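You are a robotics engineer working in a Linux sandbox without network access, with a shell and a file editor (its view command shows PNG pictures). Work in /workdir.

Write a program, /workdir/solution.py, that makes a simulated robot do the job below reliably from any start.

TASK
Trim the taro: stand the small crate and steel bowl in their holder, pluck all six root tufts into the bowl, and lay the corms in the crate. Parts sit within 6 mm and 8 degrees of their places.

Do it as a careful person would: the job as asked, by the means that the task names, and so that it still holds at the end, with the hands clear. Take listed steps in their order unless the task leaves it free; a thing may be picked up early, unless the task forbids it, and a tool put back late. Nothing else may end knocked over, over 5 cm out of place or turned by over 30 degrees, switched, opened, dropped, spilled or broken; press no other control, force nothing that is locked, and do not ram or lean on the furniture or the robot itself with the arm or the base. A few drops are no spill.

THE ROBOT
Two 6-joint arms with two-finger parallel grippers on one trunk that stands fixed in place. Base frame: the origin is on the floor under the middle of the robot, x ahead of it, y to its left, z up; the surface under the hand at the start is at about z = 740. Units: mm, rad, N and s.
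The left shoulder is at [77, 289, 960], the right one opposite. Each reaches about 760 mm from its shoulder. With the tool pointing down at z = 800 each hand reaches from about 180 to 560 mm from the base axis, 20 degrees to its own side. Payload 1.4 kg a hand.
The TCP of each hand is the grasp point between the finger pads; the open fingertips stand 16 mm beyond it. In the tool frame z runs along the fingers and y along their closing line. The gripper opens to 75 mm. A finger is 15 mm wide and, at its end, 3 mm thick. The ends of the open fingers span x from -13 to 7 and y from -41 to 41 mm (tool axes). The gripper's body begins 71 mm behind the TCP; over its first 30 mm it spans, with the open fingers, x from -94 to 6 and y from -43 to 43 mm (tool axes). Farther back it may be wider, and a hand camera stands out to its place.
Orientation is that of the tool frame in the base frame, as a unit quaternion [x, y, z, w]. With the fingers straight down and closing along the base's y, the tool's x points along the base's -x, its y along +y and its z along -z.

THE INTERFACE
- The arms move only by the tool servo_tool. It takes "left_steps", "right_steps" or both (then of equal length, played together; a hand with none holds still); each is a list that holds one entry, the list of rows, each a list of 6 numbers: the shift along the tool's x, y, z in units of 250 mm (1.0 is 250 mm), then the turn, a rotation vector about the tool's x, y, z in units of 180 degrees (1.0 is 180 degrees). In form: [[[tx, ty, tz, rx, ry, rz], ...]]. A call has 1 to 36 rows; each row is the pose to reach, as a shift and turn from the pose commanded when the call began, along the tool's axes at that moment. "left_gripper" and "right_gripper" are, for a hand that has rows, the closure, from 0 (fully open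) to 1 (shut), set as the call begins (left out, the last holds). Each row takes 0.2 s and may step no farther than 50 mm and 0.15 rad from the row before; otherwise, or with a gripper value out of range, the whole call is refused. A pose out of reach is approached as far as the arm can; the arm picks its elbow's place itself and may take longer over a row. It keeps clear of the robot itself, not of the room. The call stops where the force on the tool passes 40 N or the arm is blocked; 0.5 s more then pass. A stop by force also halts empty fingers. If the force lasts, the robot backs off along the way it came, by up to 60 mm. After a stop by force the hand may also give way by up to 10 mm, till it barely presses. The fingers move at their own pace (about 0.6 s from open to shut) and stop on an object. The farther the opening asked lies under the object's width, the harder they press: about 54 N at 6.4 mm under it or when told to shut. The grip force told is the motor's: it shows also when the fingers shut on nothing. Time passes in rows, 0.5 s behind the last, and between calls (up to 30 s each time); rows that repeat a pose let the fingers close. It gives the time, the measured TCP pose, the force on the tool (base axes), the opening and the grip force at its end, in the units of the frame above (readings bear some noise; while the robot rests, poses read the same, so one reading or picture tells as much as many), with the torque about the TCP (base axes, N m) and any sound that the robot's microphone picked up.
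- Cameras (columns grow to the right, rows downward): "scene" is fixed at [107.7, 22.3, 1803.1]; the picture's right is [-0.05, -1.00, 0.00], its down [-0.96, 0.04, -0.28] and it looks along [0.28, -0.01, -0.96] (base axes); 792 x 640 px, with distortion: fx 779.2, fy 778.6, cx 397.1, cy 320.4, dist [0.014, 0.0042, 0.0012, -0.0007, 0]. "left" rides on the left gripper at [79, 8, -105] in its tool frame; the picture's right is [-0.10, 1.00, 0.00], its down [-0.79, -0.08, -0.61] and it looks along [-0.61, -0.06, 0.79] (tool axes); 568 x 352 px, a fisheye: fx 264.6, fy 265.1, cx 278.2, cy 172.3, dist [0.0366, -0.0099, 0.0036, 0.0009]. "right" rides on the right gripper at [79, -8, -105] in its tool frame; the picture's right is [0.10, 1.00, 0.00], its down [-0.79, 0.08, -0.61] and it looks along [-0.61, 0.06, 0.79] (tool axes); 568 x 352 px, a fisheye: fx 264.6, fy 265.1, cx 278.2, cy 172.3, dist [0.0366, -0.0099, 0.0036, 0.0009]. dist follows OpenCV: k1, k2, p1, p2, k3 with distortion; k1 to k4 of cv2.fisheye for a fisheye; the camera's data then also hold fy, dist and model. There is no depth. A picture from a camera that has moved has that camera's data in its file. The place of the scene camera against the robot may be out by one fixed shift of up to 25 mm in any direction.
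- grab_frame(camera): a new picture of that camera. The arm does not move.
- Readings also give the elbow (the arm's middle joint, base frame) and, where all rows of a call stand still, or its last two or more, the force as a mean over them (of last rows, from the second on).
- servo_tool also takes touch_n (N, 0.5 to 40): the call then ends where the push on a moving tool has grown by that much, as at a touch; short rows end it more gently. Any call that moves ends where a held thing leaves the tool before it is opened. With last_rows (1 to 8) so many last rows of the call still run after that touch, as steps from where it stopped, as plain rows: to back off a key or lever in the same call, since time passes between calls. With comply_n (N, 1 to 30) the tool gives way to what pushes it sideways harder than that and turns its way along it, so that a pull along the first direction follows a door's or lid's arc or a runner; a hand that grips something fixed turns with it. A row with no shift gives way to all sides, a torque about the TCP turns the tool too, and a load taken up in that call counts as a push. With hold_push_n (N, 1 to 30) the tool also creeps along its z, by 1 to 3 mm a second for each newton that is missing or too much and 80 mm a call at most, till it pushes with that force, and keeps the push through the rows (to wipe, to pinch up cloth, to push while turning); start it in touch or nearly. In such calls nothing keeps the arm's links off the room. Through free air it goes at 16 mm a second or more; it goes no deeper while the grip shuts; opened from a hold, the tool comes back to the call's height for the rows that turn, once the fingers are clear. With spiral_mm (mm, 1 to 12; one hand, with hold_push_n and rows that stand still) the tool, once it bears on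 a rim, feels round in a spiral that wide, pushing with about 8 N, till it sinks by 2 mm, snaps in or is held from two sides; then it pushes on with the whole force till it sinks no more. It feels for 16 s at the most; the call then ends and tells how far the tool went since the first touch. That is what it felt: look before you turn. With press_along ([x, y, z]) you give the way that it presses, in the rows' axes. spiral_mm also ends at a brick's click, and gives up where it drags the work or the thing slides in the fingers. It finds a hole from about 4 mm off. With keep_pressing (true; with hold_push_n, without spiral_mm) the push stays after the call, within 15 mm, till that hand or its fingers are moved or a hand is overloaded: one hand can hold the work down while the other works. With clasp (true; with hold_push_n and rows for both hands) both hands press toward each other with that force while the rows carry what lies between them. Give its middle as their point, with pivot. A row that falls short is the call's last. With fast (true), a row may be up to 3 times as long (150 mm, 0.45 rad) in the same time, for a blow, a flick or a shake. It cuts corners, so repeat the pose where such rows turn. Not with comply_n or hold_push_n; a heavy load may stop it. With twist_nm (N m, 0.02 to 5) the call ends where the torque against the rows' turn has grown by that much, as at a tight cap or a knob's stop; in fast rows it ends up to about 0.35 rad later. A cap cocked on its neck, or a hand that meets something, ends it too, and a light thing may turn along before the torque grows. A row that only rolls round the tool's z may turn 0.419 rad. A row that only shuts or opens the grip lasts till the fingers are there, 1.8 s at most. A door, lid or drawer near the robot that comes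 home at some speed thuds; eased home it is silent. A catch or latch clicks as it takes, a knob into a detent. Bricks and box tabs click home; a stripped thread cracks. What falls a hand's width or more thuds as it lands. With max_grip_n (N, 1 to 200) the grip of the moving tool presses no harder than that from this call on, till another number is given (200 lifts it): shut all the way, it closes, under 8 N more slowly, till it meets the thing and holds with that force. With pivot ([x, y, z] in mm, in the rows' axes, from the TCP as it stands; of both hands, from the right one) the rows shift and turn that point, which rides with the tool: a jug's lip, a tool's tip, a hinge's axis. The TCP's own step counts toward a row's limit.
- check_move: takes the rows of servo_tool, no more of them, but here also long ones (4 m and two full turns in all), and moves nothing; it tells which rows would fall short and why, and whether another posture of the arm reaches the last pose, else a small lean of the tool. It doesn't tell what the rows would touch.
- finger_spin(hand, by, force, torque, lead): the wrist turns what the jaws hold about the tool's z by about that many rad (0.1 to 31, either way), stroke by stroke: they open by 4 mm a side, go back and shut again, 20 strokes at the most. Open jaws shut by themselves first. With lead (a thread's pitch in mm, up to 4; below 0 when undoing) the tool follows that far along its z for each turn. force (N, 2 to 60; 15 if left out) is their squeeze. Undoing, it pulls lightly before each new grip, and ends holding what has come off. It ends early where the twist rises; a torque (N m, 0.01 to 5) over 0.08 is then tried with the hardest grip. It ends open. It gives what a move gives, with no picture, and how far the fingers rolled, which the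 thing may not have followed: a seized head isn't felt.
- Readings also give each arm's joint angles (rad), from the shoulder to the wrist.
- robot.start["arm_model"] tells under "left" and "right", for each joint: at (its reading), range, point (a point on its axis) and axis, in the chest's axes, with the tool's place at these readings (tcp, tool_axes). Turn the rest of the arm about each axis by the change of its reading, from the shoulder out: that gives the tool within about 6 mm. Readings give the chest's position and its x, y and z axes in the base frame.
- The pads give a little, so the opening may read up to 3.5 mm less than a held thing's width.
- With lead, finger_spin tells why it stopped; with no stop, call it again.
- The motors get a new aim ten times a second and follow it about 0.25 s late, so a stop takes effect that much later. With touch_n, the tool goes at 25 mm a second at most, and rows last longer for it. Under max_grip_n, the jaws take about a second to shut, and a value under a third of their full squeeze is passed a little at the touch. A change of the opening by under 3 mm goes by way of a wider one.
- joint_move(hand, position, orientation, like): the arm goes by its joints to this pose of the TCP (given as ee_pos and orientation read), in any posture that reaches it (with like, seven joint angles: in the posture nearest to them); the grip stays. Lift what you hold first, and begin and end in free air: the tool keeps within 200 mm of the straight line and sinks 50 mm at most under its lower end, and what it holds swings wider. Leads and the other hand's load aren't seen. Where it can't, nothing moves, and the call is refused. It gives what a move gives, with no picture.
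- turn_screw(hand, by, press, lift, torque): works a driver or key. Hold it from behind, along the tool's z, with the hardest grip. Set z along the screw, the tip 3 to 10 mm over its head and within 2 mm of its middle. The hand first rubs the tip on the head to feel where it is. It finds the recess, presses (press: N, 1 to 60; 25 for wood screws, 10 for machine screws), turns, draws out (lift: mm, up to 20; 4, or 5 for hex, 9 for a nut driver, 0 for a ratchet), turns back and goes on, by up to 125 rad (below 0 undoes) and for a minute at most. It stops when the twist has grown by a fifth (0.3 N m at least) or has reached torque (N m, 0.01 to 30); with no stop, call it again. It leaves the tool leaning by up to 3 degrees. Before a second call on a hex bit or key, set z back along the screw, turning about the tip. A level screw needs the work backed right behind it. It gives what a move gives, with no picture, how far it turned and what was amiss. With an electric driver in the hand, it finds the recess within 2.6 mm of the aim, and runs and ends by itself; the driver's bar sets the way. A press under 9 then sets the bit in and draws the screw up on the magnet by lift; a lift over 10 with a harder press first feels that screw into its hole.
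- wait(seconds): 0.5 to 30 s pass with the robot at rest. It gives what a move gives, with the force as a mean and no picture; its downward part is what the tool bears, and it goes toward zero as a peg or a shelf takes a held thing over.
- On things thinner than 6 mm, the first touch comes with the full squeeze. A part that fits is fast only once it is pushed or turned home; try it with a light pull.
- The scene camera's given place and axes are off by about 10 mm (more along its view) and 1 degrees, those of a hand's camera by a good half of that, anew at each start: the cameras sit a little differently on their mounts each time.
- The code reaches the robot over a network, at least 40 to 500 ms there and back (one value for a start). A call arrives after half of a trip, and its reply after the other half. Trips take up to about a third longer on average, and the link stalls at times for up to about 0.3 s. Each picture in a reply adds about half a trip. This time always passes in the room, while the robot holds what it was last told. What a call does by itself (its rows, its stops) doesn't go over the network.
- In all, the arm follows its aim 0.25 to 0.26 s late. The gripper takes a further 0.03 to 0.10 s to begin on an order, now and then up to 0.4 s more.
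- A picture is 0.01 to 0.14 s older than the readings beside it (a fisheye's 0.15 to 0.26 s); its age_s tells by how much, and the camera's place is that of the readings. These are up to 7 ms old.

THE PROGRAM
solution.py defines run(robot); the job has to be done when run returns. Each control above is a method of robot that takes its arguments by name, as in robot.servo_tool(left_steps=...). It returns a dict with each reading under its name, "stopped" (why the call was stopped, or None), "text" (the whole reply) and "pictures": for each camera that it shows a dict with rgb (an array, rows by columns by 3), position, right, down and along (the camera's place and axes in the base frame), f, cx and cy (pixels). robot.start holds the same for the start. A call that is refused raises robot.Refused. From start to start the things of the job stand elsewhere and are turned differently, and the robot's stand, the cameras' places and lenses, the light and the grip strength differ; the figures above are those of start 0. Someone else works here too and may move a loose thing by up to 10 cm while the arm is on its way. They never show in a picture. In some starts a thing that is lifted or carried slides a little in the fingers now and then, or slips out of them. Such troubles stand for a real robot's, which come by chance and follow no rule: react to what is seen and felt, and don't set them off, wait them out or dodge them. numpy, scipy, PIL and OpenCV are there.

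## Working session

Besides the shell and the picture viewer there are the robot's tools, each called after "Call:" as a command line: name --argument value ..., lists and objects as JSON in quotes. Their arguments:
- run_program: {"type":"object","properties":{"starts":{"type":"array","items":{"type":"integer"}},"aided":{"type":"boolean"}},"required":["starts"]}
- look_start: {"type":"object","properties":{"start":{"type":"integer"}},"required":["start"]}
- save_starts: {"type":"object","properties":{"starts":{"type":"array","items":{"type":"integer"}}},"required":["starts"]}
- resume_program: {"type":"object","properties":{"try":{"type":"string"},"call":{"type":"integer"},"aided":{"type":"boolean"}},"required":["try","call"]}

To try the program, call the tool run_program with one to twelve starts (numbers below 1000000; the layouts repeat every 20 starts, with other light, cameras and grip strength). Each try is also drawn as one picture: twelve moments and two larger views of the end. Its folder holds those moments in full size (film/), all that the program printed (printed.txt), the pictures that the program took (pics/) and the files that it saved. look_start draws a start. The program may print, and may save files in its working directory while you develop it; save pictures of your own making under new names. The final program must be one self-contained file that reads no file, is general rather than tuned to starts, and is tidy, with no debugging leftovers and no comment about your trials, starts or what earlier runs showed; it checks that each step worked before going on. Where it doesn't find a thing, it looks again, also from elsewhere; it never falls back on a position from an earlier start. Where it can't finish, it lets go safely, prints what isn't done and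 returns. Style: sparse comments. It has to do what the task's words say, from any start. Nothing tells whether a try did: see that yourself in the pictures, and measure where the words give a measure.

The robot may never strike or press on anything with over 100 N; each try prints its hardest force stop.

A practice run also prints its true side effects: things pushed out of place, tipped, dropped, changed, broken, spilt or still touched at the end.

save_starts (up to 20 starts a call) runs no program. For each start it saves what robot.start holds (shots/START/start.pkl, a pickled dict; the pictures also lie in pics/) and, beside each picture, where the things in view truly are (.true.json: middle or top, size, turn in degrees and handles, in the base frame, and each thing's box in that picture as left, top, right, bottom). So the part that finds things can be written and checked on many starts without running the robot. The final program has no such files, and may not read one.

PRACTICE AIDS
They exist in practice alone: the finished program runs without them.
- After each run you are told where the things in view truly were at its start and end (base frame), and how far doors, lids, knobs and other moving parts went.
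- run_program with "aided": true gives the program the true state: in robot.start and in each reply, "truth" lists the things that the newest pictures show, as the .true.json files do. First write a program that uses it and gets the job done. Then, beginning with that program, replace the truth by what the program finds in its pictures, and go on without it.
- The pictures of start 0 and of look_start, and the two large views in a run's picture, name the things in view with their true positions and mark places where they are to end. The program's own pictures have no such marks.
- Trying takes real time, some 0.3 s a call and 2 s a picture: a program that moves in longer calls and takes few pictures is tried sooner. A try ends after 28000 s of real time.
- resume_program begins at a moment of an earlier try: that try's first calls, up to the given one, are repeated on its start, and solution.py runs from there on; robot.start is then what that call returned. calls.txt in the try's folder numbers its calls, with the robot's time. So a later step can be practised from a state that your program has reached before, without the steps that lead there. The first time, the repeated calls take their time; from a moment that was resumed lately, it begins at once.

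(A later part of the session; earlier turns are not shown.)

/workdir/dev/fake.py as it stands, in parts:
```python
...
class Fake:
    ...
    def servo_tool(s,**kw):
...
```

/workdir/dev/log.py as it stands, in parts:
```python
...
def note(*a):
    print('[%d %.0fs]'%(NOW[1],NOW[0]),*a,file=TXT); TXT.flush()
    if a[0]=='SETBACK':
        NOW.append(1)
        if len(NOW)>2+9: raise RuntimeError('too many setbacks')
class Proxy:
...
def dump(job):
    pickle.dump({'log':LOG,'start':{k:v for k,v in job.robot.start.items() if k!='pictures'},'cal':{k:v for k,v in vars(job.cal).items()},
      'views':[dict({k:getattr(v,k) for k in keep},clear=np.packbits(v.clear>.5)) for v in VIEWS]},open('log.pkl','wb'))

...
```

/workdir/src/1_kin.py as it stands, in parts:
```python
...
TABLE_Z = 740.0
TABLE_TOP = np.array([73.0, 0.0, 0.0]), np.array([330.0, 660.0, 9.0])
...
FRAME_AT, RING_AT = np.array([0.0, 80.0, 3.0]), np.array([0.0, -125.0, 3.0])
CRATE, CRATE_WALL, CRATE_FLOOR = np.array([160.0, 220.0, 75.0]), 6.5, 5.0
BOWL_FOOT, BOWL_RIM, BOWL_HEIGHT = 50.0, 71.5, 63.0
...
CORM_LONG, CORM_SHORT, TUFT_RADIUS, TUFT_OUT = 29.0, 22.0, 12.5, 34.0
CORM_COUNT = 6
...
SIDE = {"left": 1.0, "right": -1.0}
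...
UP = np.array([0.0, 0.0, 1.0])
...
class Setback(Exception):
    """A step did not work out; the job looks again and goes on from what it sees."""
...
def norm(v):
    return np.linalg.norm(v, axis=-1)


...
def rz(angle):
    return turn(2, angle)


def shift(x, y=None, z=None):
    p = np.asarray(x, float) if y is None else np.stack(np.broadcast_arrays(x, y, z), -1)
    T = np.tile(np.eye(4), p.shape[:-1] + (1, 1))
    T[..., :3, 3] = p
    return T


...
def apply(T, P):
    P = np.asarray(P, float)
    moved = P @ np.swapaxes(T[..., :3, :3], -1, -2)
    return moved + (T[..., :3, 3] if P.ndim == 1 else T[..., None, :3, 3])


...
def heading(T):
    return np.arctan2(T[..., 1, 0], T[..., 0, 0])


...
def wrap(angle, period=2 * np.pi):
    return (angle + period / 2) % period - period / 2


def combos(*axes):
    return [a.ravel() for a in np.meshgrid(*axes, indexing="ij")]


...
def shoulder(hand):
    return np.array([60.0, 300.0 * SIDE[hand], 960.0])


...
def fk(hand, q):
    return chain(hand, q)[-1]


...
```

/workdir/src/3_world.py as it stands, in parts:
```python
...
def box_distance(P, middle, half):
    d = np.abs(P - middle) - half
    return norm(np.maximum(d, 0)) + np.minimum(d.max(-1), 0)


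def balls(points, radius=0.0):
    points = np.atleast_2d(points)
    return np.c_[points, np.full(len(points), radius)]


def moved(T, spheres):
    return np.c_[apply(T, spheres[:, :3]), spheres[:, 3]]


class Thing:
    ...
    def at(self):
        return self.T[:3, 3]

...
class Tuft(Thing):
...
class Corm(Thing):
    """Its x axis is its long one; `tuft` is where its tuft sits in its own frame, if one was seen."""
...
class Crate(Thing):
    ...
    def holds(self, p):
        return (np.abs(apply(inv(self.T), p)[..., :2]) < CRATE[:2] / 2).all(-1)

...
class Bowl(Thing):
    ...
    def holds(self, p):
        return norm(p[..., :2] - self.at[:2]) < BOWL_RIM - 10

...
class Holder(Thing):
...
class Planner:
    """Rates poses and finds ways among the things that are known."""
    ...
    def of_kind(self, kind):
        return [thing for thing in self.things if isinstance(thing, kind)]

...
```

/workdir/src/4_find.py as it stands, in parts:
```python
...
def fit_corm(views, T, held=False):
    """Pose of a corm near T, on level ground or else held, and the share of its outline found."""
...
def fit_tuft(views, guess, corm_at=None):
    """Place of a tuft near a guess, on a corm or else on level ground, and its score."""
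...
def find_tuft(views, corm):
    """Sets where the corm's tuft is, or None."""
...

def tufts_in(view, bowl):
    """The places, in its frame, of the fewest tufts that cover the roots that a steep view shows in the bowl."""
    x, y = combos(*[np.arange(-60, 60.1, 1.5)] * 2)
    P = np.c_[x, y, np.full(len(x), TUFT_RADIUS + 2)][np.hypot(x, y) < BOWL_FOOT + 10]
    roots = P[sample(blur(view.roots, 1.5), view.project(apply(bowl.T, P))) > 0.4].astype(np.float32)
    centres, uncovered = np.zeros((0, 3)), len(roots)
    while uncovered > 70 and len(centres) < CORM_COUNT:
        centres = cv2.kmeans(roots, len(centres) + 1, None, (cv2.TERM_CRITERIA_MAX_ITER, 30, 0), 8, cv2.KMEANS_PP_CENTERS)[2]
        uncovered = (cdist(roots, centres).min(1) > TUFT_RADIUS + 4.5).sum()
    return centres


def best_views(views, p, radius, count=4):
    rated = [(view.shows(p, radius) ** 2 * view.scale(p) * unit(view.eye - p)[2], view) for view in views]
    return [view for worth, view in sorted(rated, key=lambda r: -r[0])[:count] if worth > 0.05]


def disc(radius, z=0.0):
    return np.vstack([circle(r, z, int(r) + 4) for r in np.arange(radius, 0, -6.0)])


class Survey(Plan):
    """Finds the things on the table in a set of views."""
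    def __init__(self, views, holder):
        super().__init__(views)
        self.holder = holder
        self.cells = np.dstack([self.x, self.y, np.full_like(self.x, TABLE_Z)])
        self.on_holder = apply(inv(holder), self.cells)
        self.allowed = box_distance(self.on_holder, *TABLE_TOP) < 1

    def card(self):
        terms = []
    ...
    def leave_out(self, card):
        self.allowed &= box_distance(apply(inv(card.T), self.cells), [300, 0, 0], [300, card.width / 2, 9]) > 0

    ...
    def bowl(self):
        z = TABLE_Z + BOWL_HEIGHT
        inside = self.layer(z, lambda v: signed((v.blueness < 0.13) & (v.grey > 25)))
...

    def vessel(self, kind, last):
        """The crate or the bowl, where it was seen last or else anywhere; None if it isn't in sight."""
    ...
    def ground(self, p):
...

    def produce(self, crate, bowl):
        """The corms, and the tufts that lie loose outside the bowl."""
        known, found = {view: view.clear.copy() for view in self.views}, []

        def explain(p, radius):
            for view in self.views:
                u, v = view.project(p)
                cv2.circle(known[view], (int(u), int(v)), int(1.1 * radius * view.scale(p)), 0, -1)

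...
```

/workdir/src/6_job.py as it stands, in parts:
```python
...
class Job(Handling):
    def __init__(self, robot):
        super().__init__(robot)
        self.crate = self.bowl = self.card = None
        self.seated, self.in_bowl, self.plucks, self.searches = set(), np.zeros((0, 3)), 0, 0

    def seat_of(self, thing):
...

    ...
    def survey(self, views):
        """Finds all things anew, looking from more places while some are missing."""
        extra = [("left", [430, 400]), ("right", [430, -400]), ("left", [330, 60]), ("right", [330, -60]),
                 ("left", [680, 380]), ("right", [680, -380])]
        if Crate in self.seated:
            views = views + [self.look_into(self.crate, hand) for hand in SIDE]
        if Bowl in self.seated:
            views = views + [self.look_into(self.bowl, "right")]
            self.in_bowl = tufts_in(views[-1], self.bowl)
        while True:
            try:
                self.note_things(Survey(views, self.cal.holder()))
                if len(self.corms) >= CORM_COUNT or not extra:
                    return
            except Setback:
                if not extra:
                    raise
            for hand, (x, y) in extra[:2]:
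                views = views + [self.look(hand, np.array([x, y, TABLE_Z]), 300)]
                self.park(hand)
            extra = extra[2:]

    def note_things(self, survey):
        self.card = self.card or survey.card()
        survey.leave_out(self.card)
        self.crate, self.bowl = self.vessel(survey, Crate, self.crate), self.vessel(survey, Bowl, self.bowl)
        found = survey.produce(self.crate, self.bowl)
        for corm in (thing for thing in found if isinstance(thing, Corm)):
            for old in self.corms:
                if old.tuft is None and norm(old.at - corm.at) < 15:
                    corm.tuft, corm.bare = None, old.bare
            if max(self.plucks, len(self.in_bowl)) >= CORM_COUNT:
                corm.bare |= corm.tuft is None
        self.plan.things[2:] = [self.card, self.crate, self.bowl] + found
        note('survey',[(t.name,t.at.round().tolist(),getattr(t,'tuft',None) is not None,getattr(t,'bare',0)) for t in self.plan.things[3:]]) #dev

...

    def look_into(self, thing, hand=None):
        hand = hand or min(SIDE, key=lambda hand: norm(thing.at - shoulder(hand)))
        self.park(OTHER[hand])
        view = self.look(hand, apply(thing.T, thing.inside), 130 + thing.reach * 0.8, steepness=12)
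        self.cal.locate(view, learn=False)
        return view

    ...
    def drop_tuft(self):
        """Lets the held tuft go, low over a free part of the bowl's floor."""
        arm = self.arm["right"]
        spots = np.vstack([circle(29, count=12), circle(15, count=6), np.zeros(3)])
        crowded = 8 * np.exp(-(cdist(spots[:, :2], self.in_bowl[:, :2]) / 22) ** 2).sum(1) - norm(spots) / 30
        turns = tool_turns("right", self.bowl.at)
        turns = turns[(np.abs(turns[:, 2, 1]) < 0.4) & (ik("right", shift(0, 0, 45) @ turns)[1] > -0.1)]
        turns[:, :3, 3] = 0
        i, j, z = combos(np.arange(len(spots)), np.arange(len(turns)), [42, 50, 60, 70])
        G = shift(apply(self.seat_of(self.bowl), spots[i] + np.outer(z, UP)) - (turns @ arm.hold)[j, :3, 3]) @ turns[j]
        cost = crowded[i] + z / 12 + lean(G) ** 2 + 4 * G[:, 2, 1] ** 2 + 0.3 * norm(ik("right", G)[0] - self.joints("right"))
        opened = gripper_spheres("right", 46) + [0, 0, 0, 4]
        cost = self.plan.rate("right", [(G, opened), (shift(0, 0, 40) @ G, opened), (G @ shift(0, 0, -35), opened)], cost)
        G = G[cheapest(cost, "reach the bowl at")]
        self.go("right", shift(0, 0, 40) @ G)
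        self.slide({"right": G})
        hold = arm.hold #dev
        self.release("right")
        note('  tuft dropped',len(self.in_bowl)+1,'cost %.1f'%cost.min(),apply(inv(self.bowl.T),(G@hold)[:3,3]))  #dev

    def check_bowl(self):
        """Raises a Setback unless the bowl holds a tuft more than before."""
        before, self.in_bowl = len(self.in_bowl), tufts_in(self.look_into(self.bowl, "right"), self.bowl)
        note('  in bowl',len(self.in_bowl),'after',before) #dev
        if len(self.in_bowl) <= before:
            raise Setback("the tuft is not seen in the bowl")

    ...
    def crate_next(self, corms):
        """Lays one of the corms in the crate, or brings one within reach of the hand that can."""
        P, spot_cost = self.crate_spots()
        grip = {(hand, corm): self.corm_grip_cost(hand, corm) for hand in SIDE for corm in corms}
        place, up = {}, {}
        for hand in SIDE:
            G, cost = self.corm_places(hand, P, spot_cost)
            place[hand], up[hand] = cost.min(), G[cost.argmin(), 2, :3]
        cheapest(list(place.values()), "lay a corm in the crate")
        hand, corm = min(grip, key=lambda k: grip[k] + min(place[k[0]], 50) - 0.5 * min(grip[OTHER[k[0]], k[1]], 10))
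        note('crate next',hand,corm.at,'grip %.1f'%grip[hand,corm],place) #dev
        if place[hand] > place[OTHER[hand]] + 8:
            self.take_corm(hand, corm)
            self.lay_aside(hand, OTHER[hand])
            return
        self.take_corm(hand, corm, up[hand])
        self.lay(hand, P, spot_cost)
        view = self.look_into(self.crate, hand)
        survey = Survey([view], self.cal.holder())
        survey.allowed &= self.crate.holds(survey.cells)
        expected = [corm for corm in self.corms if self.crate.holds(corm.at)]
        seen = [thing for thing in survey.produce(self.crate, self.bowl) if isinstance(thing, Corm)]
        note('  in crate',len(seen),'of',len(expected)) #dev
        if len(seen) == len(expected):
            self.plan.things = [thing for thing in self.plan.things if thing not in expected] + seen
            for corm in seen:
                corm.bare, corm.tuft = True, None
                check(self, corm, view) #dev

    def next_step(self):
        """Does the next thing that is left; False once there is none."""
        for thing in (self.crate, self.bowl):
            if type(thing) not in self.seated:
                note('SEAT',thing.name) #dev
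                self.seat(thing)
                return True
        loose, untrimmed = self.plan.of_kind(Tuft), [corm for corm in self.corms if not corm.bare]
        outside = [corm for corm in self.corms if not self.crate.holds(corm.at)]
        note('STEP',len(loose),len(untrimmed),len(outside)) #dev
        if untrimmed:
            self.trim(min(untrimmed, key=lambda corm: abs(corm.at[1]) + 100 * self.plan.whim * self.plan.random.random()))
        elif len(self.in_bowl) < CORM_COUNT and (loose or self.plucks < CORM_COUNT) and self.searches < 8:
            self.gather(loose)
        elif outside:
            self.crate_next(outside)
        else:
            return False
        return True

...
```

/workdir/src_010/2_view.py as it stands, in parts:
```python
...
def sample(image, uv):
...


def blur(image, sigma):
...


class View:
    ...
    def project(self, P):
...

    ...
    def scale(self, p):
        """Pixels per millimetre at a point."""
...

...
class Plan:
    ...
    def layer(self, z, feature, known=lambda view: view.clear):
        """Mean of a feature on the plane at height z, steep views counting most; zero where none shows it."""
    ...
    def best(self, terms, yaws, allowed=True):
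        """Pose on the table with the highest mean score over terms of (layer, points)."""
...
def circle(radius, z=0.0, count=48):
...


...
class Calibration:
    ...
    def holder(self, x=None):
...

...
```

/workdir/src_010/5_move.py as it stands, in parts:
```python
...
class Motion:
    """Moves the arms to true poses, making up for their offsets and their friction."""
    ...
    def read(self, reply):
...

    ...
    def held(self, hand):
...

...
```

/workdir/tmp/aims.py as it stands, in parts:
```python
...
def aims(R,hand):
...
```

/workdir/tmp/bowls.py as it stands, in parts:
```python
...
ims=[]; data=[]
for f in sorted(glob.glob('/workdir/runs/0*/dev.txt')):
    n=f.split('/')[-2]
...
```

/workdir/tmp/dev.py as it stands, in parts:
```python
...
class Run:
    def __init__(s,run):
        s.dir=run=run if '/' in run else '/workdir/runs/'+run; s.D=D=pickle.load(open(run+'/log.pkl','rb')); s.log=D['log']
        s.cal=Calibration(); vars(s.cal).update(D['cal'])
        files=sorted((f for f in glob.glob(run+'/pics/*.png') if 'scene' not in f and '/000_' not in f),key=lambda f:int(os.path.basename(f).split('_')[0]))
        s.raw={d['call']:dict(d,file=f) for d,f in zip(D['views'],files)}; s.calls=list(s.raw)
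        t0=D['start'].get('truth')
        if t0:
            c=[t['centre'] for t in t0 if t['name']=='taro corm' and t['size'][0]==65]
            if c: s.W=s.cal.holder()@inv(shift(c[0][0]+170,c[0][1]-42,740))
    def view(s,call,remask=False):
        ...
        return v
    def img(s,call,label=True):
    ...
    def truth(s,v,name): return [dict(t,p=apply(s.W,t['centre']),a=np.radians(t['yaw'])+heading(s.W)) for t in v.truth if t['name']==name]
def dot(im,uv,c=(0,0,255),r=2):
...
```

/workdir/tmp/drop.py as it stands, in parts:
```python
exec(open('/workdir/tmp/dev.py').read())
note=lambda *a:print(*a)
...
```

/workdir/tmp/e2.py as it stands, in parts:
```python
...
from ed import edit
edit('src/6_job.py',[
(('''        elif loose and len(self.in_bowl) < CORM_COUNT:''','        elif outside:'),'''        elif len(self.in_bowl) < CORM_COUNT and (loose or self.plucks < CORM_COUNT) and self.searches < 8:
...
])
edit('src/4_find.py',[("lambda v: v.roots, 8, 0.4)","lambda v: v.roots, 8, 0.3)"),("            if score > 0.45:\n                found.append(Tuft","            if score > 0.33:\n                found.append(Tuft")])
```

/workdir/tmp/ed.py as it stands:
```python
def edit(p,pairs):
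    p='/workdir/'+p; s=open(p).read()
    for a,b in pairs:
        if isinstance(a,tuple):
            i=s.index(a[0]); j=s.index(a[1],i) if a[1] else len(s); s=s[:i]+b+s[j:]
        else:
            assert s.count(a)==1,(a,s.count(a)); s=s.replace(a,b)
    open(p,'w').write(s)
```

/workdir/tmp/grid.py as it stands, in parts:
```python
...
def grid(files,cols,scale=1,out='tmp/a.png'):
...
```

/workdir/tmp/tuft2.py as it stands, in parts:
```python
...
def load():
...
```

```bash
cd /workdir && grep -H "survey.*tuft'" runs/011*/dev.txt | sed "s/runs.011_//; s/.dev.txt//; s/('crate[^)]*), ('bowl[^)]*),//; s/\.0//g; s/'//g; s/False/F/g; s/True/T/g; s/np.float64//g" | grep -v start8 | cut -c1-330; cat > tmp/s8.py <<'E'
exec(open('/workdir/tmp/dev.py').read())
note=lambda *a:None
R=Run('011_start8'); cs=[c for c in R.calls if 428<c<=447]; print(cs)
crate=Crate(R.cal.holder()@shift(FRAME_AT)); bowl=Bowl(R.cal.holder()@shift(RING_AT))
vs=[R.view(c) for c in cs]
ims=[]
for v in best_views(vs,crate.at+30*UP,60,4):
    im=cv2.resize(R.img(v.call),None,fx=3,fy=3,interpolation=cv2.INTER_CUBIC); u=(v.project(crate.at+30*UP)*3).astype(int)
    for t in R.truth(v,'taro corm'): dot(im,(v.project(t['p'])+.5)*3,(0,255,0))
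    im=cv2.copyMakeBorder(im,300,300,300,300,cv2.BORDER_CONSTANT)[u[1]+50:u[1]+550,u[0]:u[0]+600].copy(); cv2.putText(im,'%d %s'%(v.call,v.hand),(4,16),0,.6,(0,255,255),2); ims.append(im)
    print(v.call,v.eye-crate.at)
grid(ims,2,1)
E
python tmp/s8.py
```

```text
start20:[40 97s] survey [ (corm, [345, -281, 760], T, F), (corm, [334, 169, 760], T, F), (corm, [329, 54, 760], T, F), (corm, [355, -28, 760], T, F), (corm, [309, -192, 760], T, F), (corm, [350, -113, 760], T, F), (tuft, [361, 2, 752], F, 0)]
start27:[40 95s] survey [ (corm, [401, -86, 760], T, F), (corm, [433, 89, 760], T, F), (corm, [481, -359, 759], T, F), (corm, [377, -3, 760], T, F), (corm, [589, -364, 760], T, F), (corm, [365, -169, 760], T, F), (tuft, [492, -343, 752], F, 0), (tuft, [473, -341, 754], F, 0)]
start29:[40 105s] survey [ (corm, [192, 260, 760], T, F), (corm, [238, 73, 760], T, F), (corm, [214, 155, 760], T, F), (corm, [219, -160, 760], T, F), (corm, [195, -324, 759], T, F), (corm, [267, -47, 759], T, F), (tuft, [160, 255, 753], F, 0), (tuft, [207, 171, 752], F, 0)]
[430, 432, 434, 436, 438, 440, 442, 445, 447]
445 [ -37.96 -105.34  260.3 ]
442 [-47.81 128.06 305.17]
434 [-438.61  366.1   353.63]
440 [-437.69 -383.36  352.17]
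```

View /workdir/tmp/a.png

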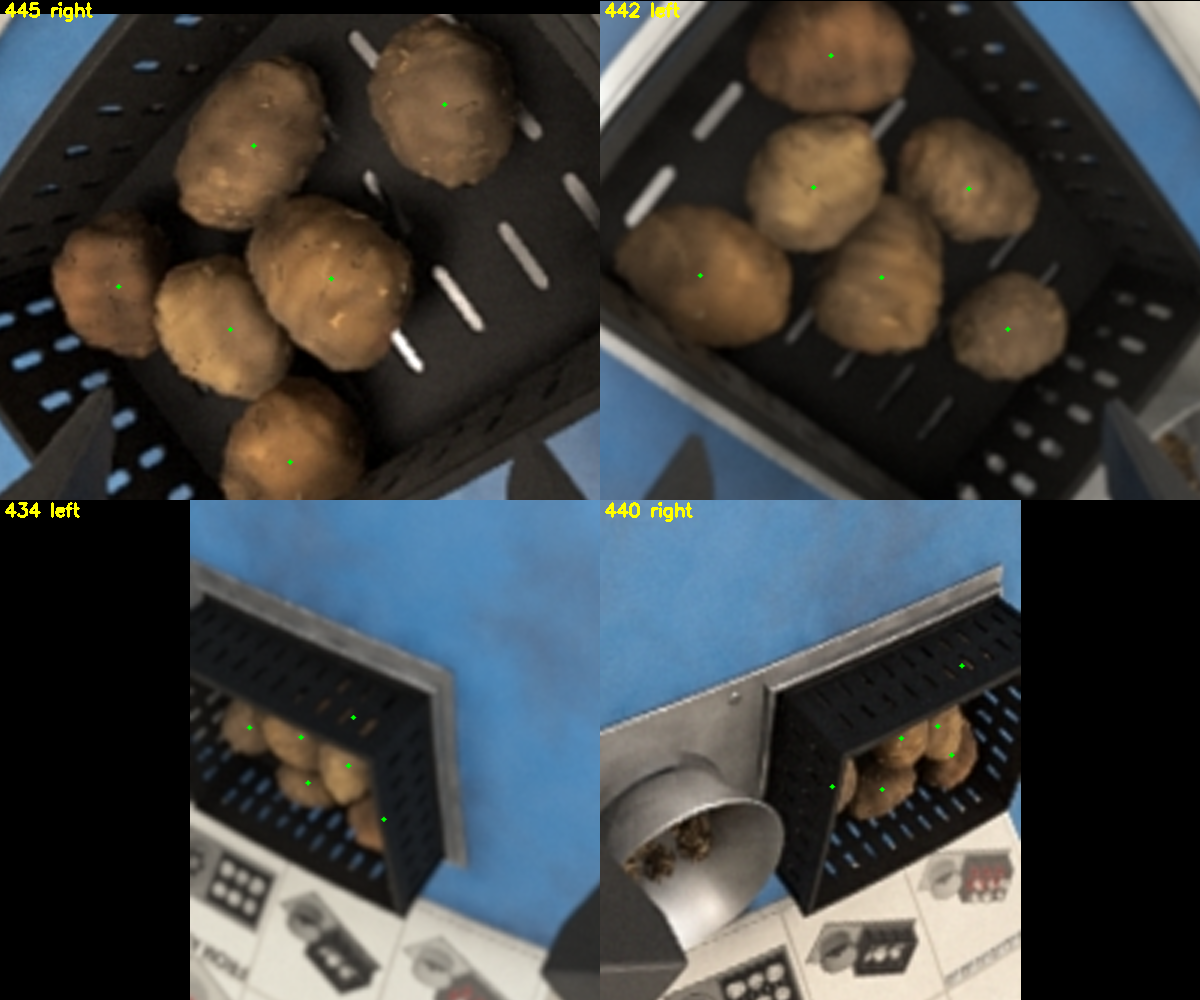

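```bash
cd /workdir && cat > tmp/crates.py <<'E'
exec(open('/workdir/tmp/dev.py').read())
note=lambda *a:None
data=[]
for f in sorted(glob.glob('/workdir/runs/0*/dev.txt')):
    n=f.split('/')[-2]
    if n<'009' or not os.path.exists(f.replace('dev.txt','log.pkl')): continue
    R=None
    for l in open(f):
        w=l.split()
        if '  in crate' in l:
            R=R or Run(n); c=int(w[0][1:]); v=R.view(c); crate=Crate(R.cal.holder()@shift(FRAME_AT))
            ts=[t for t in R.truth(v,'taro corm') if crate.holds(t['p'])]
            data.append((n,c,crate.T,np.array([t['p'] for t in ts]),int(w[4]),int(w[6])))
pickle.dump(data,open('/workdir/tmp/crates.pkl','wb')); print(len(data),sum(d[4]!=d[5] for d in data),sum(len(d[3])!=d[5] for d in data))
E
python tmp/crates.py; cat > tmp/crates2.py <<'E'
exec(open('/workdir/tmp/dev.py').read())
from scipy.optimize import linear_sum_assignment as lsa
note=lambda *a:None
data=pickle.load(open('/workdir/tmp/crates.pkl','rb')); Rs={}; out=[]
for n,c,T,tp,seen,exp in data:
    if n not in Rs: Rs={n:Run(n)}
    v=Rs[n].view(c); x,y=combos(np.arange(-84,84.1,2),np.arange(-114,114.1,2)); P=apply(T,np.c_[x,y,np.full(len(x),27.)])
    uv=v.project(P); b=sample(v.brown*v.clear*(v.grey>22),uv)>.5; cl=sample(v.clear,uv).mean(); pts=P[b].astype(np.float32)
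    cen=cv2.kmeans(pts,exp,None,(cv2.TERM_CRITERIA_MAX_ITER,30,0),8,cv2.KMEANS_PP_CENTERS)[2]
    D=cdist(cen[:,:2],tp[:,:2]); e=D[lsa(D)].max()
    unc=[]
    for k in (exp-1,exp):
        unc.append((cdist(pts,cv2.kmeans(pts,k,None,(cv2.TERM_CRITERIA_MAX_ITER,30,0),8,cv2.KMEANS_PP_CENTERS)[2]).min(1)>33).sum()*4 if k else len(pts)*4)
    out.append((exp,len(pts)*4,e,cl,*unc))
out=np.array(out)
for k in range(1,7):
    o=out[out[:,0]==k]; print(k,len(o),'area',np.percentile(o[:,1],[0,10,50,90,100]).round(),'err',np.percentile(o[:,2],[50,90,100]).round(1),'clear',o[:,3].min().round(2),'unc k-1',np.percentile(o[:,4],[0,10,50]),'unc k',np.percentile(o[:,5],[50,90,100]))
E
python tmp/crates2.py
```

```text
126 1 0
1 22 area [1940. 2186. 2456. 2631. 3264.] err [1.6 3.4 5.2] clear 0.89 unc k-1 [1940.  2186.4 2456. ] unc k [ 16.   85.6 392. ]
2 21 area [3908. 3964. 4528. 5068. 5200.] err [2.3 3.6 5.1] clear 0.86 unc k-1 [2028. 2228. 2556.] unc k [ 8. 44. 60.]
3 21 area [6016. 6188. 6960. 7644. 7840.] err [ 2.9  6.5 10. ] clear 0.89 unc k-1 [1672. 1980. 2516.] unc k [ 12.  88. 280.]
4 21 area [ 7960.  8300.  9624. 10188. 10412.] err [ 4.   9.5 12.2] clear 0.88 unc k-1 [1248. 1700. 2480.] unc k [ 44. 220. 480.]
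5 21 area [10324. 10708. 11424. 12392. 13100.] err [ 4.5 10.5 14.2] clear 0.9 unc k-1 [1764. 1876. 2072.] unc k [ 48. 260. 500.]
6 20 area [12072. 12594. 13260. 14178. 15208.] err [ 5.3  9.1 12.6] clear 0.88 unc k-1 [ 904.  1026.8 1812. ] unc k [ 42.  109.6 224. ]
```

```bash
cd /workdir && cat > tmp/e3.py <<'E'
import sys; sys.path.insert(0,'/workdir/tmp')
from ed import edit
edit('src/4_find.py',[
(('def tufts_in','def best_views'),'''def cover(view, image, vessel, z, radius, spare):
    """The fewest discs at height z in a vessel that cover what an image marks there, but for a spare area."""
    x, y = combos(*[np.arange(-120, 120.1, 1.5)] * 2)
    P = apply(vessel.T, np.c_[x, y, np.full(len(x), z)])
    P = P[vessel.holds(P) & (sample(image, view.project(P)) > 0.4)].astype(np.float32)
    centres, uncovered = np.zeros((0, 3)), len(P)
    while uncovered * 1.5 ** 2 > spare and len(centres) < CORM_COUNT:
        centres = cv2.kmeans(P, len(centres) + 1, None, (cv2.TERM_CRITERIA_MAX_ITER, 30, 0), 8, cv2.KMEANS_PP_CENTERS)[2]
        uncovered = (cdist(P, centres).min(1) > radius).sum()
    return centres


def tufts_in(view, bowl):
    """Places of the tufts that a steep view shows in the bowl."""
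    return cover(view, blur(view.roots, 1.5), bowl, TUFT_RADIUS + 2, TUFT_RADIUS + 4.5, 158)


def corms_in(view, vessel):
    """The corms that a steep view shows in the crate or the bowl."""
    skin, corms = view.brown * view.clear * (blur(view.roots, 4) < 0.2), []
    for centre in cover(view, skin, vessel, CRATE_FLOOR + CORM_SHORT - 2, CORM_LONG + 3, 600):
        T, share = fit_corm([view], shift(centre))
        corms.append(Corm(T if share > 0.3 and norm(T[:3, 3] - centre) < 15 else shift(centre)))
    return corms


'''),
])
E
python tmp/e3.py; cat > tmp/crates2.py <<'E'
exec(open('/workdir/tmp/dev.py').read())
from scipy.optimize import linear_sum_assignment as lsa
note=lambda *a:None
data=pickle.load(open('/workdir/tmp/crates.pkl','rb')); Rs={}; out=[]
def stats(v,vessel,k):
    skin=v.brown*v.clear*(blur(v.roots,4)<0.2); x,y=combos(*[np.arange(-120,120.1,1.5)]*2); P=apply(vessel.T,np.c_[x,y,np.full(len(x),25)]); P=P[vessel.holds(P)&(sample(skin,v.project(P))>.4)].astype(np.float32)
    return [2.25*((cdist(P,cv2.kmeans(P,j,None,(cv2.TERM_CRITERIA_MAX_ITER,30,0),8,cv2.KMEANS_PP_CENTERS)[2]).min(1)>32).sum() if j>0 else len(P)) for j in (k-1,k)]
for n,c,T,tp,seen,exp in data:
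    if n not in Rs: Rs={n:Run(n)}
    v=Rs[n].view(c); cs=corms_in(v,Crate(T)); D=cdist([k.at[:2] for k in cs],tp[:,:2]) if cs else None
    if len(cs)!=exp: print(n,c,len(cs),exp)
    out.append((exp,D[lsa(D)].max() if cs else 99,*stats(v,Crate(T),exp)))
out=np.array(out)
for k in range(1,7):
    o=out[out[:,0]==k]; print(k,len(o),'err',np.percentile(o[:,1],[50,90,100]).round(1),'unc k-1',np.percentile(o[:,2],[0,10,50]),'unc k',np.percentile(o[:,3],[50,90,100]))
A=[]; bad=0
for f in sorted(glob.glob('/workdir/runs/01*/dev.txt')):
    n=f.split('/')[-2]; R=Run(n)
    for l in open(f):
        if ' in bowl' in l:
            v=R.view(int(l.split()[0][1:])); bowl=Bowl(R.cal.holder()@shift(Bowl.place)); A.append(stats(v,bowl,0)[1])
            bad+=len(tufts_in(v,bowl))!=len([t for t in R.truth(v,'root tuft') if norm((t['p']-bowl.at)[:2])<70])
print(len(A),bad,np.percentile(A,[50,90,97,100]))
E
python tmp/crates2.py
```

```text
1 22 err [ 3.   5.1 13.2] unc k-1 [1917.   2189.47 2396.25] unc k [ 29.25 130.5  533.25]
2 21 err [3.2 6.9 7.2] unc k-1 [1869.75 2189.25 2704.5 ] unc k [ 40.5 117.  391.5]
3 21 err [ 4.   9.6 11.7] unc k-1 [1687.5 1939.5 2556. ] unc k [ 54.   164.25 294.75]
4 21 err [ 6.7 11.7 12.5] unc k-1 [1239.75 1872.   2569.5 ] unc k [ 96.75 360.   405.  ]
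5 21 err [ 7.7 10.1 11.6] unc k-1 [1759.5  1959.75 2376.  ] unc k [141.75 369.   443.25]
6 20 err [ 7.3  8.5 11.4] unc k-1 [1167.75 1346.85 2026.12] unc k [104.62 279.68 402.75]
88 2 [ 11.25 232.87 532.13 816.75]
```

```bash
cd /workdir && cat > tmp/crates3.py <<'E'
exec(open('/workdir/tmp/dev.py').read())
from scipy.optimize import linear_sum_assignment as lsa
data=pickle.load(open('/workdir/tmp/crates.pkl','rb')); Rs={}; E={}
for n,c,T,tp,seen,exp in data[::2]:
    if n not in Rs: Rs={n:Run(n)}
    v=Rs[n].view(c); crate=Crate(T); ts=[t for t in Rs[n].truth(v,'taro corm') if crate.holds(t['p'])]
    for name,skin in (('a',v.brown*v.clear*(blur(v.roots,4)<0.2)),('b',v.brown*v.clear*(v.grey>22)*(blur(v.roots,4)<0.2))):
        cen=cover(v,skin,crate,27,32,950); fits=[fit_corm([v],shift(p-[0,0,1])) for p in cen]
        for nm,pts in ((name,cen),(name+'fit',np.array([f[0][:3,3] for f in fits]))):
            D=cdist(pts[:,:2],tp[:,:2]); i,j=lsa(D); E.setdefault(nm,[]).extend(D[i,j])
        E.setdefault(name+'yaw',[]).extend([abs(np.degrees(wrap(heading(fits[a][0])-ts[b]['a'],np.pi))) for a,b in zip(i,j)])
        E.setdefault(name+'n',[]).append(len(cen)!=exp)
for k,e in E.items(): print(k,np.percentile(np.array(e,float),[50,90,99,100]))
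E
python tmp/crates3.py
```

```text
a [ 2.33  5.12  8.37 11.87]
afit [ 2.92  7.13  9.43 10.48]
ayaw [13.43 33.85 84.65 88.39]
an [0. 0. 0. 0.]
b [ 2.32  4.77 10.46 12.04]
bfit [ 2.94  7.16  9.54 10.77]
byaw [13.7  34.74 73.85 86.11]
bn [0. 0. 0. 0.]
```

```bash
cd /workdir && cat > tmp/e4.py <<'E'
import sys; sys.path.insert(0,'/workdir/tmp')
from ed import edit
edit('src/4_find.py',[
(('''    skin, corms = view.brown''','def best_views'),'''    skin = view.brown * view.clear * (blur(view.roots, 4) < 0.2)
    places = shift(cover(view, skin, vessel, CRATE_FLOOR + CORM_SHORT - 1, CORM_LONG + 3, 950))
    return [Corm(T @ rz(heading(fit_corm([view], T)[0]))) for T in places]


'''),
('''        self.allowed = box_distance(self.on_holder, *TABLE_TOP) < 1
''','''        self.allowed = box_distance(self.on_holder, *TABLE_TOP) < 1
        self.unexplained = {view: view.clear.copy() for view in views}
'''),
(('    def produce(self, crate, bowl):',None),'''    def explain(self, spheres):
        for view, (*p, radius) in itertools.product(self.views, spheres):
            u, v = view.project(p)
            cv2.circle(self.unexplained[view], (int(u), int(v)), int(1.1 * (radius + 4) * view.scale(p)), 0, -1)

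    def peaks(self, z, feature, radius, least, outside):
        """Points at height z over the ground, outside some vessels, where discs of a feature are not yet explained."""
        allowed = self.allowed & ~np.any([vessel.holds(self.cells) for vessel in outside], 0)
        for _ in range(12):
            score, T = self.best([(self.layer(TABLE_Z + z, feature, self.unexplained.get), disc(radius))], [0.0], allowed)
            if score < least:
                return
            allowed &= norm(self.cells - T[:3, 3]) > radius + 8
            yield np.r_[T[:2, 3], self.ground(T[:3, 3]) + z]

    def corms(self, crate, bowl, inside):
        """The corms that are known to be inside the crate or the bowl, and those outside."""
        found = list(inside)
        self.explain(np.vstack([balls(bowl.at + 30 * UP, 41)] + [moved(corm.T, corm.spheres) for corm in inside]))
        for p in self.peaks(CORM_SHORT - 2, lambda v: v.brown, 18, 0.55, [crate, bowl]):
            views = best_views(self.views, p, 35, 3)
            T, share = fit_corm(views, shift(p)) if views else (None, 0)
            if share > 0.3 and all(norm(T[:3, 3] - other.at) > 32 for other in found):
                found.append(Corm(T))
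                find_tuft(views, found[-1])
                self.explain(moved(T, found[-1].spheres))
        return found

    def tufts(self, crate, bowl):
        """The tufts that lie loose outside the bowl, the clearest first."""
        found = []
        for p in self.peaks(TUFT_RADIUS, lambda v: v.roots, 8, 0.3, [bowl]):
            views = best_views(self.views, p, 15, 3)
            at, score = fit_tuft(views, p + CRATE_FLOOR * crate.holds(p) * UP) if views else (None, 0)
            if score > 0.33:
                found.append((score, Tuft(shift(at))))
                self.explain(balls(at, TUFT_RADIUS + 2))
        return [tuft for _, tuft in sorted(found, key=lambda f: -f[0])]
'''),
])
edit('src/6_job.py',[
(('''        if Crate in self.seated:
            views = views + [self.look_into(self.crate, hand)''','''                if len(self.corms) >= CORM_COUNT or not extra'''),'''        inside = []
        for vessel in (self.crate, self.bowl):
            if type(vessel) in self.seated:
                views = views + [self.look_into(vessel)]
                inside += corms_in(views[-1], vessel)
                if vessel is self.bowl:
                    self.in_bowl = tufts_in(views[-1], vessel)
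        while True:
            try:
                self.note_things(Survey(views, self.cal.holder()), inside)
'''),
(('    def note_things','        self.plan.things[2:]'),'''    def note_things(self, survey, inside):
        self.card = self.card or survey.card()
        survey.leave_out(self.card)
        self.crate, self.bowl = self.vessel(survey, Crate, self.crate), self.vessel(survey, Bowl, self.bowl)
        found = survey.corms(self.crate, self.bowl, inside)
        for corm in found:
            same = [old for old in self.corms if old.tuft is None and norm(old.at - corm.at) < 20]
            if same or self.plucks >= CORM_COUNT:
                corm.tuft, corm.bare = None, self.plucks >= CORM_COUNT or same[0].bare
        astray = CORM_COUNT - len(self.in_bowl) - sum(corm.tuft is not None for corm in found)
        found += survey.tufts(self.crate, self.bowl)[:astray] if astray > 0 else []
'''),
('''    def look_into(self, thing, hand=None):
        hand = hand or min(SIDE, key=lambda hand: norm(thing.at - shoulder(hand)))
''','''    def look_into(self, thing, hand=None):
        hand = hand or thing.hand
'''),
('tufts_in(self.look_into(self.bowl, "right"), self.bowl)','tufts_in(self.look_into(self.bowl), self.bowl)'),
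('cdist(spots[:, :2], self.in_bowl[:, :2])','cdist(spots[:, :2], (self.in_bowl - self.bowl.at)[:, :2])'),
('''        spots = np.vstack([circle(29, count=12), circle(15, count=6), np.zeros(3)])
''','''        spots = np.vstack([circle(29, count=12), circle(15, count=6), np.zeros(3)])
'''),
('apply(self.seat_of(self.bowl), spots[i] + np.outer(z, UP))','self.bowl.at + spots[i] + np.outer(z, UP)'),
(('''        view = self.look_into(self.crate, hand)
        survey = Survey''','    def next_step'),'''        self.check_crate(hand)

    def check_crate(self, hand):
        """Notes where the corms lie in the crate; raises a Setback if one is missing."""
        expected = [corm for corm in self.corms if self.crate.holds(corm.at)]
        seen = corms_in(self.look_into(self.crate, hand), self.crate)
        note('  in crate',len(seen),'of',len(expected)) #dev
        for corm in seen:
            corm.bare = True
        self.plan.things = [thing for thing in self.plan.things if thing not in expected] + seen
        if len(seen) < len(expected):
            raise Setback("the corm is not seen in the crate")

'''),
('''        elif outside:
            self.crate_next(outside)''','''        elif outside:
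            self.plucks = max(self.plucks, len(self.in_bowl))
            self.crate_next(outside)'''),
])
E
python tmp/e4.py; sed -n 78,86p src/1_kin.py; grep -n "holds" src/*.py | cut -c1-150
```

```text
def shift(x, y=None, z=None):
    p = np.asarray(x, float) if y is None else np.stack(np.broadcast_arrays(x, y, z), -1)
    T = np.tile(np.eye(4), p.shape[:-1] + (1, 1))
    T[..., :3, 3] = p
    return T


def pose(p, R):
    T = shift(p)
src/3_world.py:62:    def holds(self, p):
src/3_world.py:76:    def holds(self, p):
src/3_world.py:138:        """Free space around an arm in postures q; `other` holds the spheres of the other arm."""
src/4_find.py:108:    P = P[vessel.holds(P) & (sample(image, view.project(P)) > 0.4)].astype(np.float32)
src/4_find.py:201:        allowed = self.allowed & ~np.any([vessel.holds(self.cells) for vessel in outside], 0)
src/4_find.py:227:            at, score = fit_tuft(views, p + CRATE_FLOOR * crate.holds(p) * UP) if views else (None, 0)
src/6_job.py:149:            awkward += 8 * lying[:, 2, 0] ** 2 + 1.5 * self.crate.holds(P[0]) * (lying[:, :, 0] @ self.crate.T[:3, 0]) ** 2
src/6_job.py:469:        """Raises a Setback unless the bowl holds a tuft more than before."""
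src/6_job.py:508:            if self.crate.holds(corm.at):
src/6_job.py:537:        expected = [corm for corm in self.corms if self.crate.holds(corm.at)]
src/6_job.py:554:        outside = [corm for corm in self.corms if not self.crate.holds(corm.at)]
src/6_job.py:585:        inside = sum(bool(self.crate.holds(corm.at)) for corm in self.corms)
```

```bash
cd /workdir && cat > tmp/e5.py <<'E'
import sys; sys.path.insert(0,'/workdir/tmp')
from ed import edit
edit('src/3_world.py',[("< BOWL_RIM - 10","< BOWL_RIM - 4")])
edit('src/6_job.py',[
('''        found += survey.tufts(self.crate, self.bowl)[:astray] if astray > 0 else []
''','''        if astray > 0 and Bowl in self.seated:
            found += survey.tufts(self.crate, self.bowl)[:astray]
''')])
E
python tmp/e5.py; cat > tmp/surv.py <<'E'
exec(open('/workdir/tmp/dev.py').read())
note=lambda *a:None
class J(Job):
    def __init__(j,R,seated):
        j.plan=plan=Planner(); j.cal=R.cal; H=R.cal.holder(); plan.things+=[Holder(H)]; j.card=None; j.in_bowl=np.zeros((0,3)); j.plucks=0; j.seated=set(); j.crate=j.bowl=None
        if seated: j.seated={Crate,Bowl}; j.crate=Crate(H@shift(FRAME_AT)); j.bowl=Bowl(H@shift(RING_AT))
def report(j,R,vs):
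    tc={t['size'][0]:t['p'] for v in vs for t in R.truth(v,'taro corm')}
    print('  corms',len(j.corms),'err',cdist([c.at for c in j.corms],list(tc.values())).min(1).round(0),'tufts on',sum(c.tuft is not None for c in j.corms),'loose',[t.at.round() for t in j.plan.of_kind(Tuft)],'bowl',len(j.in_bowl))
for n in sys.argv[1:]:
    R=Run(n); L=[int(l.split()[0][1:]) for l in open(R.dir+'/dev.txt') if '] survey' in l]; print(n,L)
    vs=[R.view(c) for c in R.calls if c<=L[0]]; j=J(R,False); t=time.time(); j.note_things(Survey(vs,R.cal.holder()),[]); report(j,R,vs); card=j.card
    for c in L[1:3]:
        vs=[R.view(k) for k in [k for k in R.calls if k<=c][-9:]]; j=J(R,True); j.card=card
        inside=corms_in(vs[-3],j.crate)+corms_in(vs[-1],j.bowl); j.in_bowl=tufts_in(vs[-1],j.bowl); nb=len(j.in_bowl)
        j.in_bowl=j.in_bowl[:-1]
        j.note_things(Survey(vs[:-2]+vs[-1:],R.cal.holder()),inside); report(j,R,vs)
E
python tmp/surv.py 011_start8 011_start29 011_start6 011_start27 011_start20 010_start12 010_start17
```

```text
011_start8 [40, 407, 427, 447, 453, 459, 465, 484, 490, 496, 502, 521, 527, 533, 539, 562, 568, 574, 593, 599, 605, 611]
  corms 6 err [3. 3. 2. 3. 2. 2.] tufts on 6 loose [] bowl 0
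  corms 6 err [2. 4. 2. 2. 2. 7.] tufts on 0 loose [array([723.,  56., 754.])] bowl 5
  corms 6 err [7. 2. 2. 2. 2. 4.] tufts on 0 loose [array([724.,  52., 753.])] bowl 5
011_start29 [40, 237, 429]
  corms 6 err [3. 3. 3. 1. 1. 1.] tufts on 6 loose [] bowl 0
  corms 6 err [6. 3. 3. 5. 1. 2.] tufts on 2 loose [] bowl 3
  corms 6 err [4. 2. 3. 3. 4. 3.] tufts on 0 loose [array([436., 143., 760.])] bowl 5
011_start6 [40, 413]
  corms 6 err [3. 3. 2. 2. 2. 2.] tufts on 6 loose [] bowl 0
  corms 6 err [3. 0. 3. 2. 2. 4.] tufts on 0 loose [] bowl 5
011_start27 [40, 416]
  corms 6 err [4. 3. 2. 2. 1. 2.] tufts on 6 loose [] bowl 0
  corms 6 err [2. 7. 2. 1. 3. 7.] tufts on 0 loose [array([602., -16., 761.])] bowl 5
011_start20 [40, 396]
  corms 6 err [1. 2. 1. 3. 1. 5.] tufts on 6 loose [] bowl 0
  corms 6 err [2. 3. 3. 3. 2. 4.] tufts on 0 loose [array([605.,  49., 757.])] bowl 5
010_start12 [40, 381, 439]
  corms 6 err [2. 4. 2. 2. 3. 3.] tufts on 6 loose [] bowl 0
  corms 6 err [2. 2. 2. 3. 3. 1.] tufts on 0 loose [array([589., -24., 761.])] bowl 5
  corms 6 err [2. 3. 3. 2. 3. 3.] tufts on 0 loose [array([568., -39., 762.])] bowl 5
010_start17 [40, 257, 407]
  corms 6 err [3. 3. 1. 2. 2. 2.] tufts on 6 loose [] bowl 0
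  corms 6 err [3. 2. 7. 3. 4. 2.] tufts on 2 loose [] bowl 3
  corms 6 err [5. 3. 3. 1. 1. 3.] tufts on 0 loose [array([721.,  93., 752.])] bowl 5
```

```bash
cd /workdir && cat > tmp/e6.py <<'E'
import sys; sys.path.insert(0,'/workdir/tmp')
from ed import edit
edit('src/6_job.py',[
('''        self.seated, self.in_bowl, self.plucks, self.searches = set(), np.zeros((0, 3)), 0, 0
''','''        self.seated, self.in_bowl = set(), np.zeros((0, 3))
        self.plucks, self.searches, self.trimmed = 0, 0, False
'''),
('''            if same or self.plucks >= CORM_COUNT:
                corm.tuft, corm.bare = None, self.plucks >= CORM_COUNT or same[0].bare
''','''            if same or self.trimmed:
                corm.tuft, corm.bare = None, self.trimmed or same[0].bare
'''),
("if astray > 0 and Bowl in self.seated:","if astray > 0 and Bowl in self.seated and not self.trimmed:"),
("            self.plucks = max(self.plucks, len(self.in_bowl))\n","            self.trimmed = max(self.plucks, len(self.in_bowl)) >= CORM_COUNT\n"),
])
E
python tmp/e6.py; cat > dev/faults.py <<'E'
# dev only: drops a carried thing half way, to exercise the recovery
_servo=Motion.servo; FAULT={}
def servo(self,aims,**o):
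    if 'rng' not in FAULT:
        FAULT['rng']=r=np.random.default_rng(int(abs(self.robot.start['left_ee_pos'][0]*10+self.robot.start['right_ee_pos'][1]*1000)))
        FAULT['plan']={'crate':int(r.random()<.4)-1,'bowl':int(r.random()<.4)-1,'tufted':r.integers(6),'tuft':r.integers(5),'corm':r.integers(12)}; note('FAULT plan',FAULT['plan'])
    hand=next(iter(aims)); arm=self.arm[hand]; rows=aims[hand]
    if len(aims)==1 and arm.load and len(rows)>9 and norm((fk(hand,rows[-1])-fk(hand,rows[0]))[:2,3])>70:
        kind='tufted' if getattr(arm.load,'tuft',None) is not None else arm.load.name
        FAULT['plan'][kind]-=1
        if FAULT['plan'][kind]==-1:
            k=int(len(rows)*FAULT['rng'].uniform(.2,.85)); _servo(self,{hand:rows[:k]},**o); note('FAULT drop',kind,hand,self.held(hand)[:3,3])
            for g in (0.,1.): self.robot.servo_tool(**{hand+'_steps':[[[0.]*6]],hand+'_gripper':g if g else max(0,1-(arm.gap+25)/75)})
            return _servo(self,{hand:rows[k:]})
    return _servo(self,aims,**o)
Motion.servo=servo
E
sed -i 's/len(NOW)>2+9/len(NOW)>2+13/' dev/log.py; python build.py dev/log.py dev/faults.py; sed -n '/def clear_hands/,/def left_to_do/p' src/6_job.py
```

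```text
2055 lines
    def clear_hands(self):
        """Puts down what the hands hold and parks them."""
        left, right = self.arm["left"], self.arm["right"]
        if isinstance(left.load, Corm) and isinstance(right.load, Corm):
            self.release("left", 55)
        for hand, arm in self.arm.items():
            if not arm.load and self.calibrated and self.tool(hand)[2, 3] < 950:
                self.slide({hand: self.tool(hand) @ shift(0, 0, -30)})
        for arm in sorted((right, left), key=lambda arm: arm.load is not None):
            if isinstance(arm.load, Tuft):
                self.drop_tuft()
            elif isinstance(arm.load, Corm):
                self.lay_aside(arm.hand)
            elif arm.load:
                self.stand_aside(arm.hand)
            self.park(arm.hand)

    def left_to_do(self):
```

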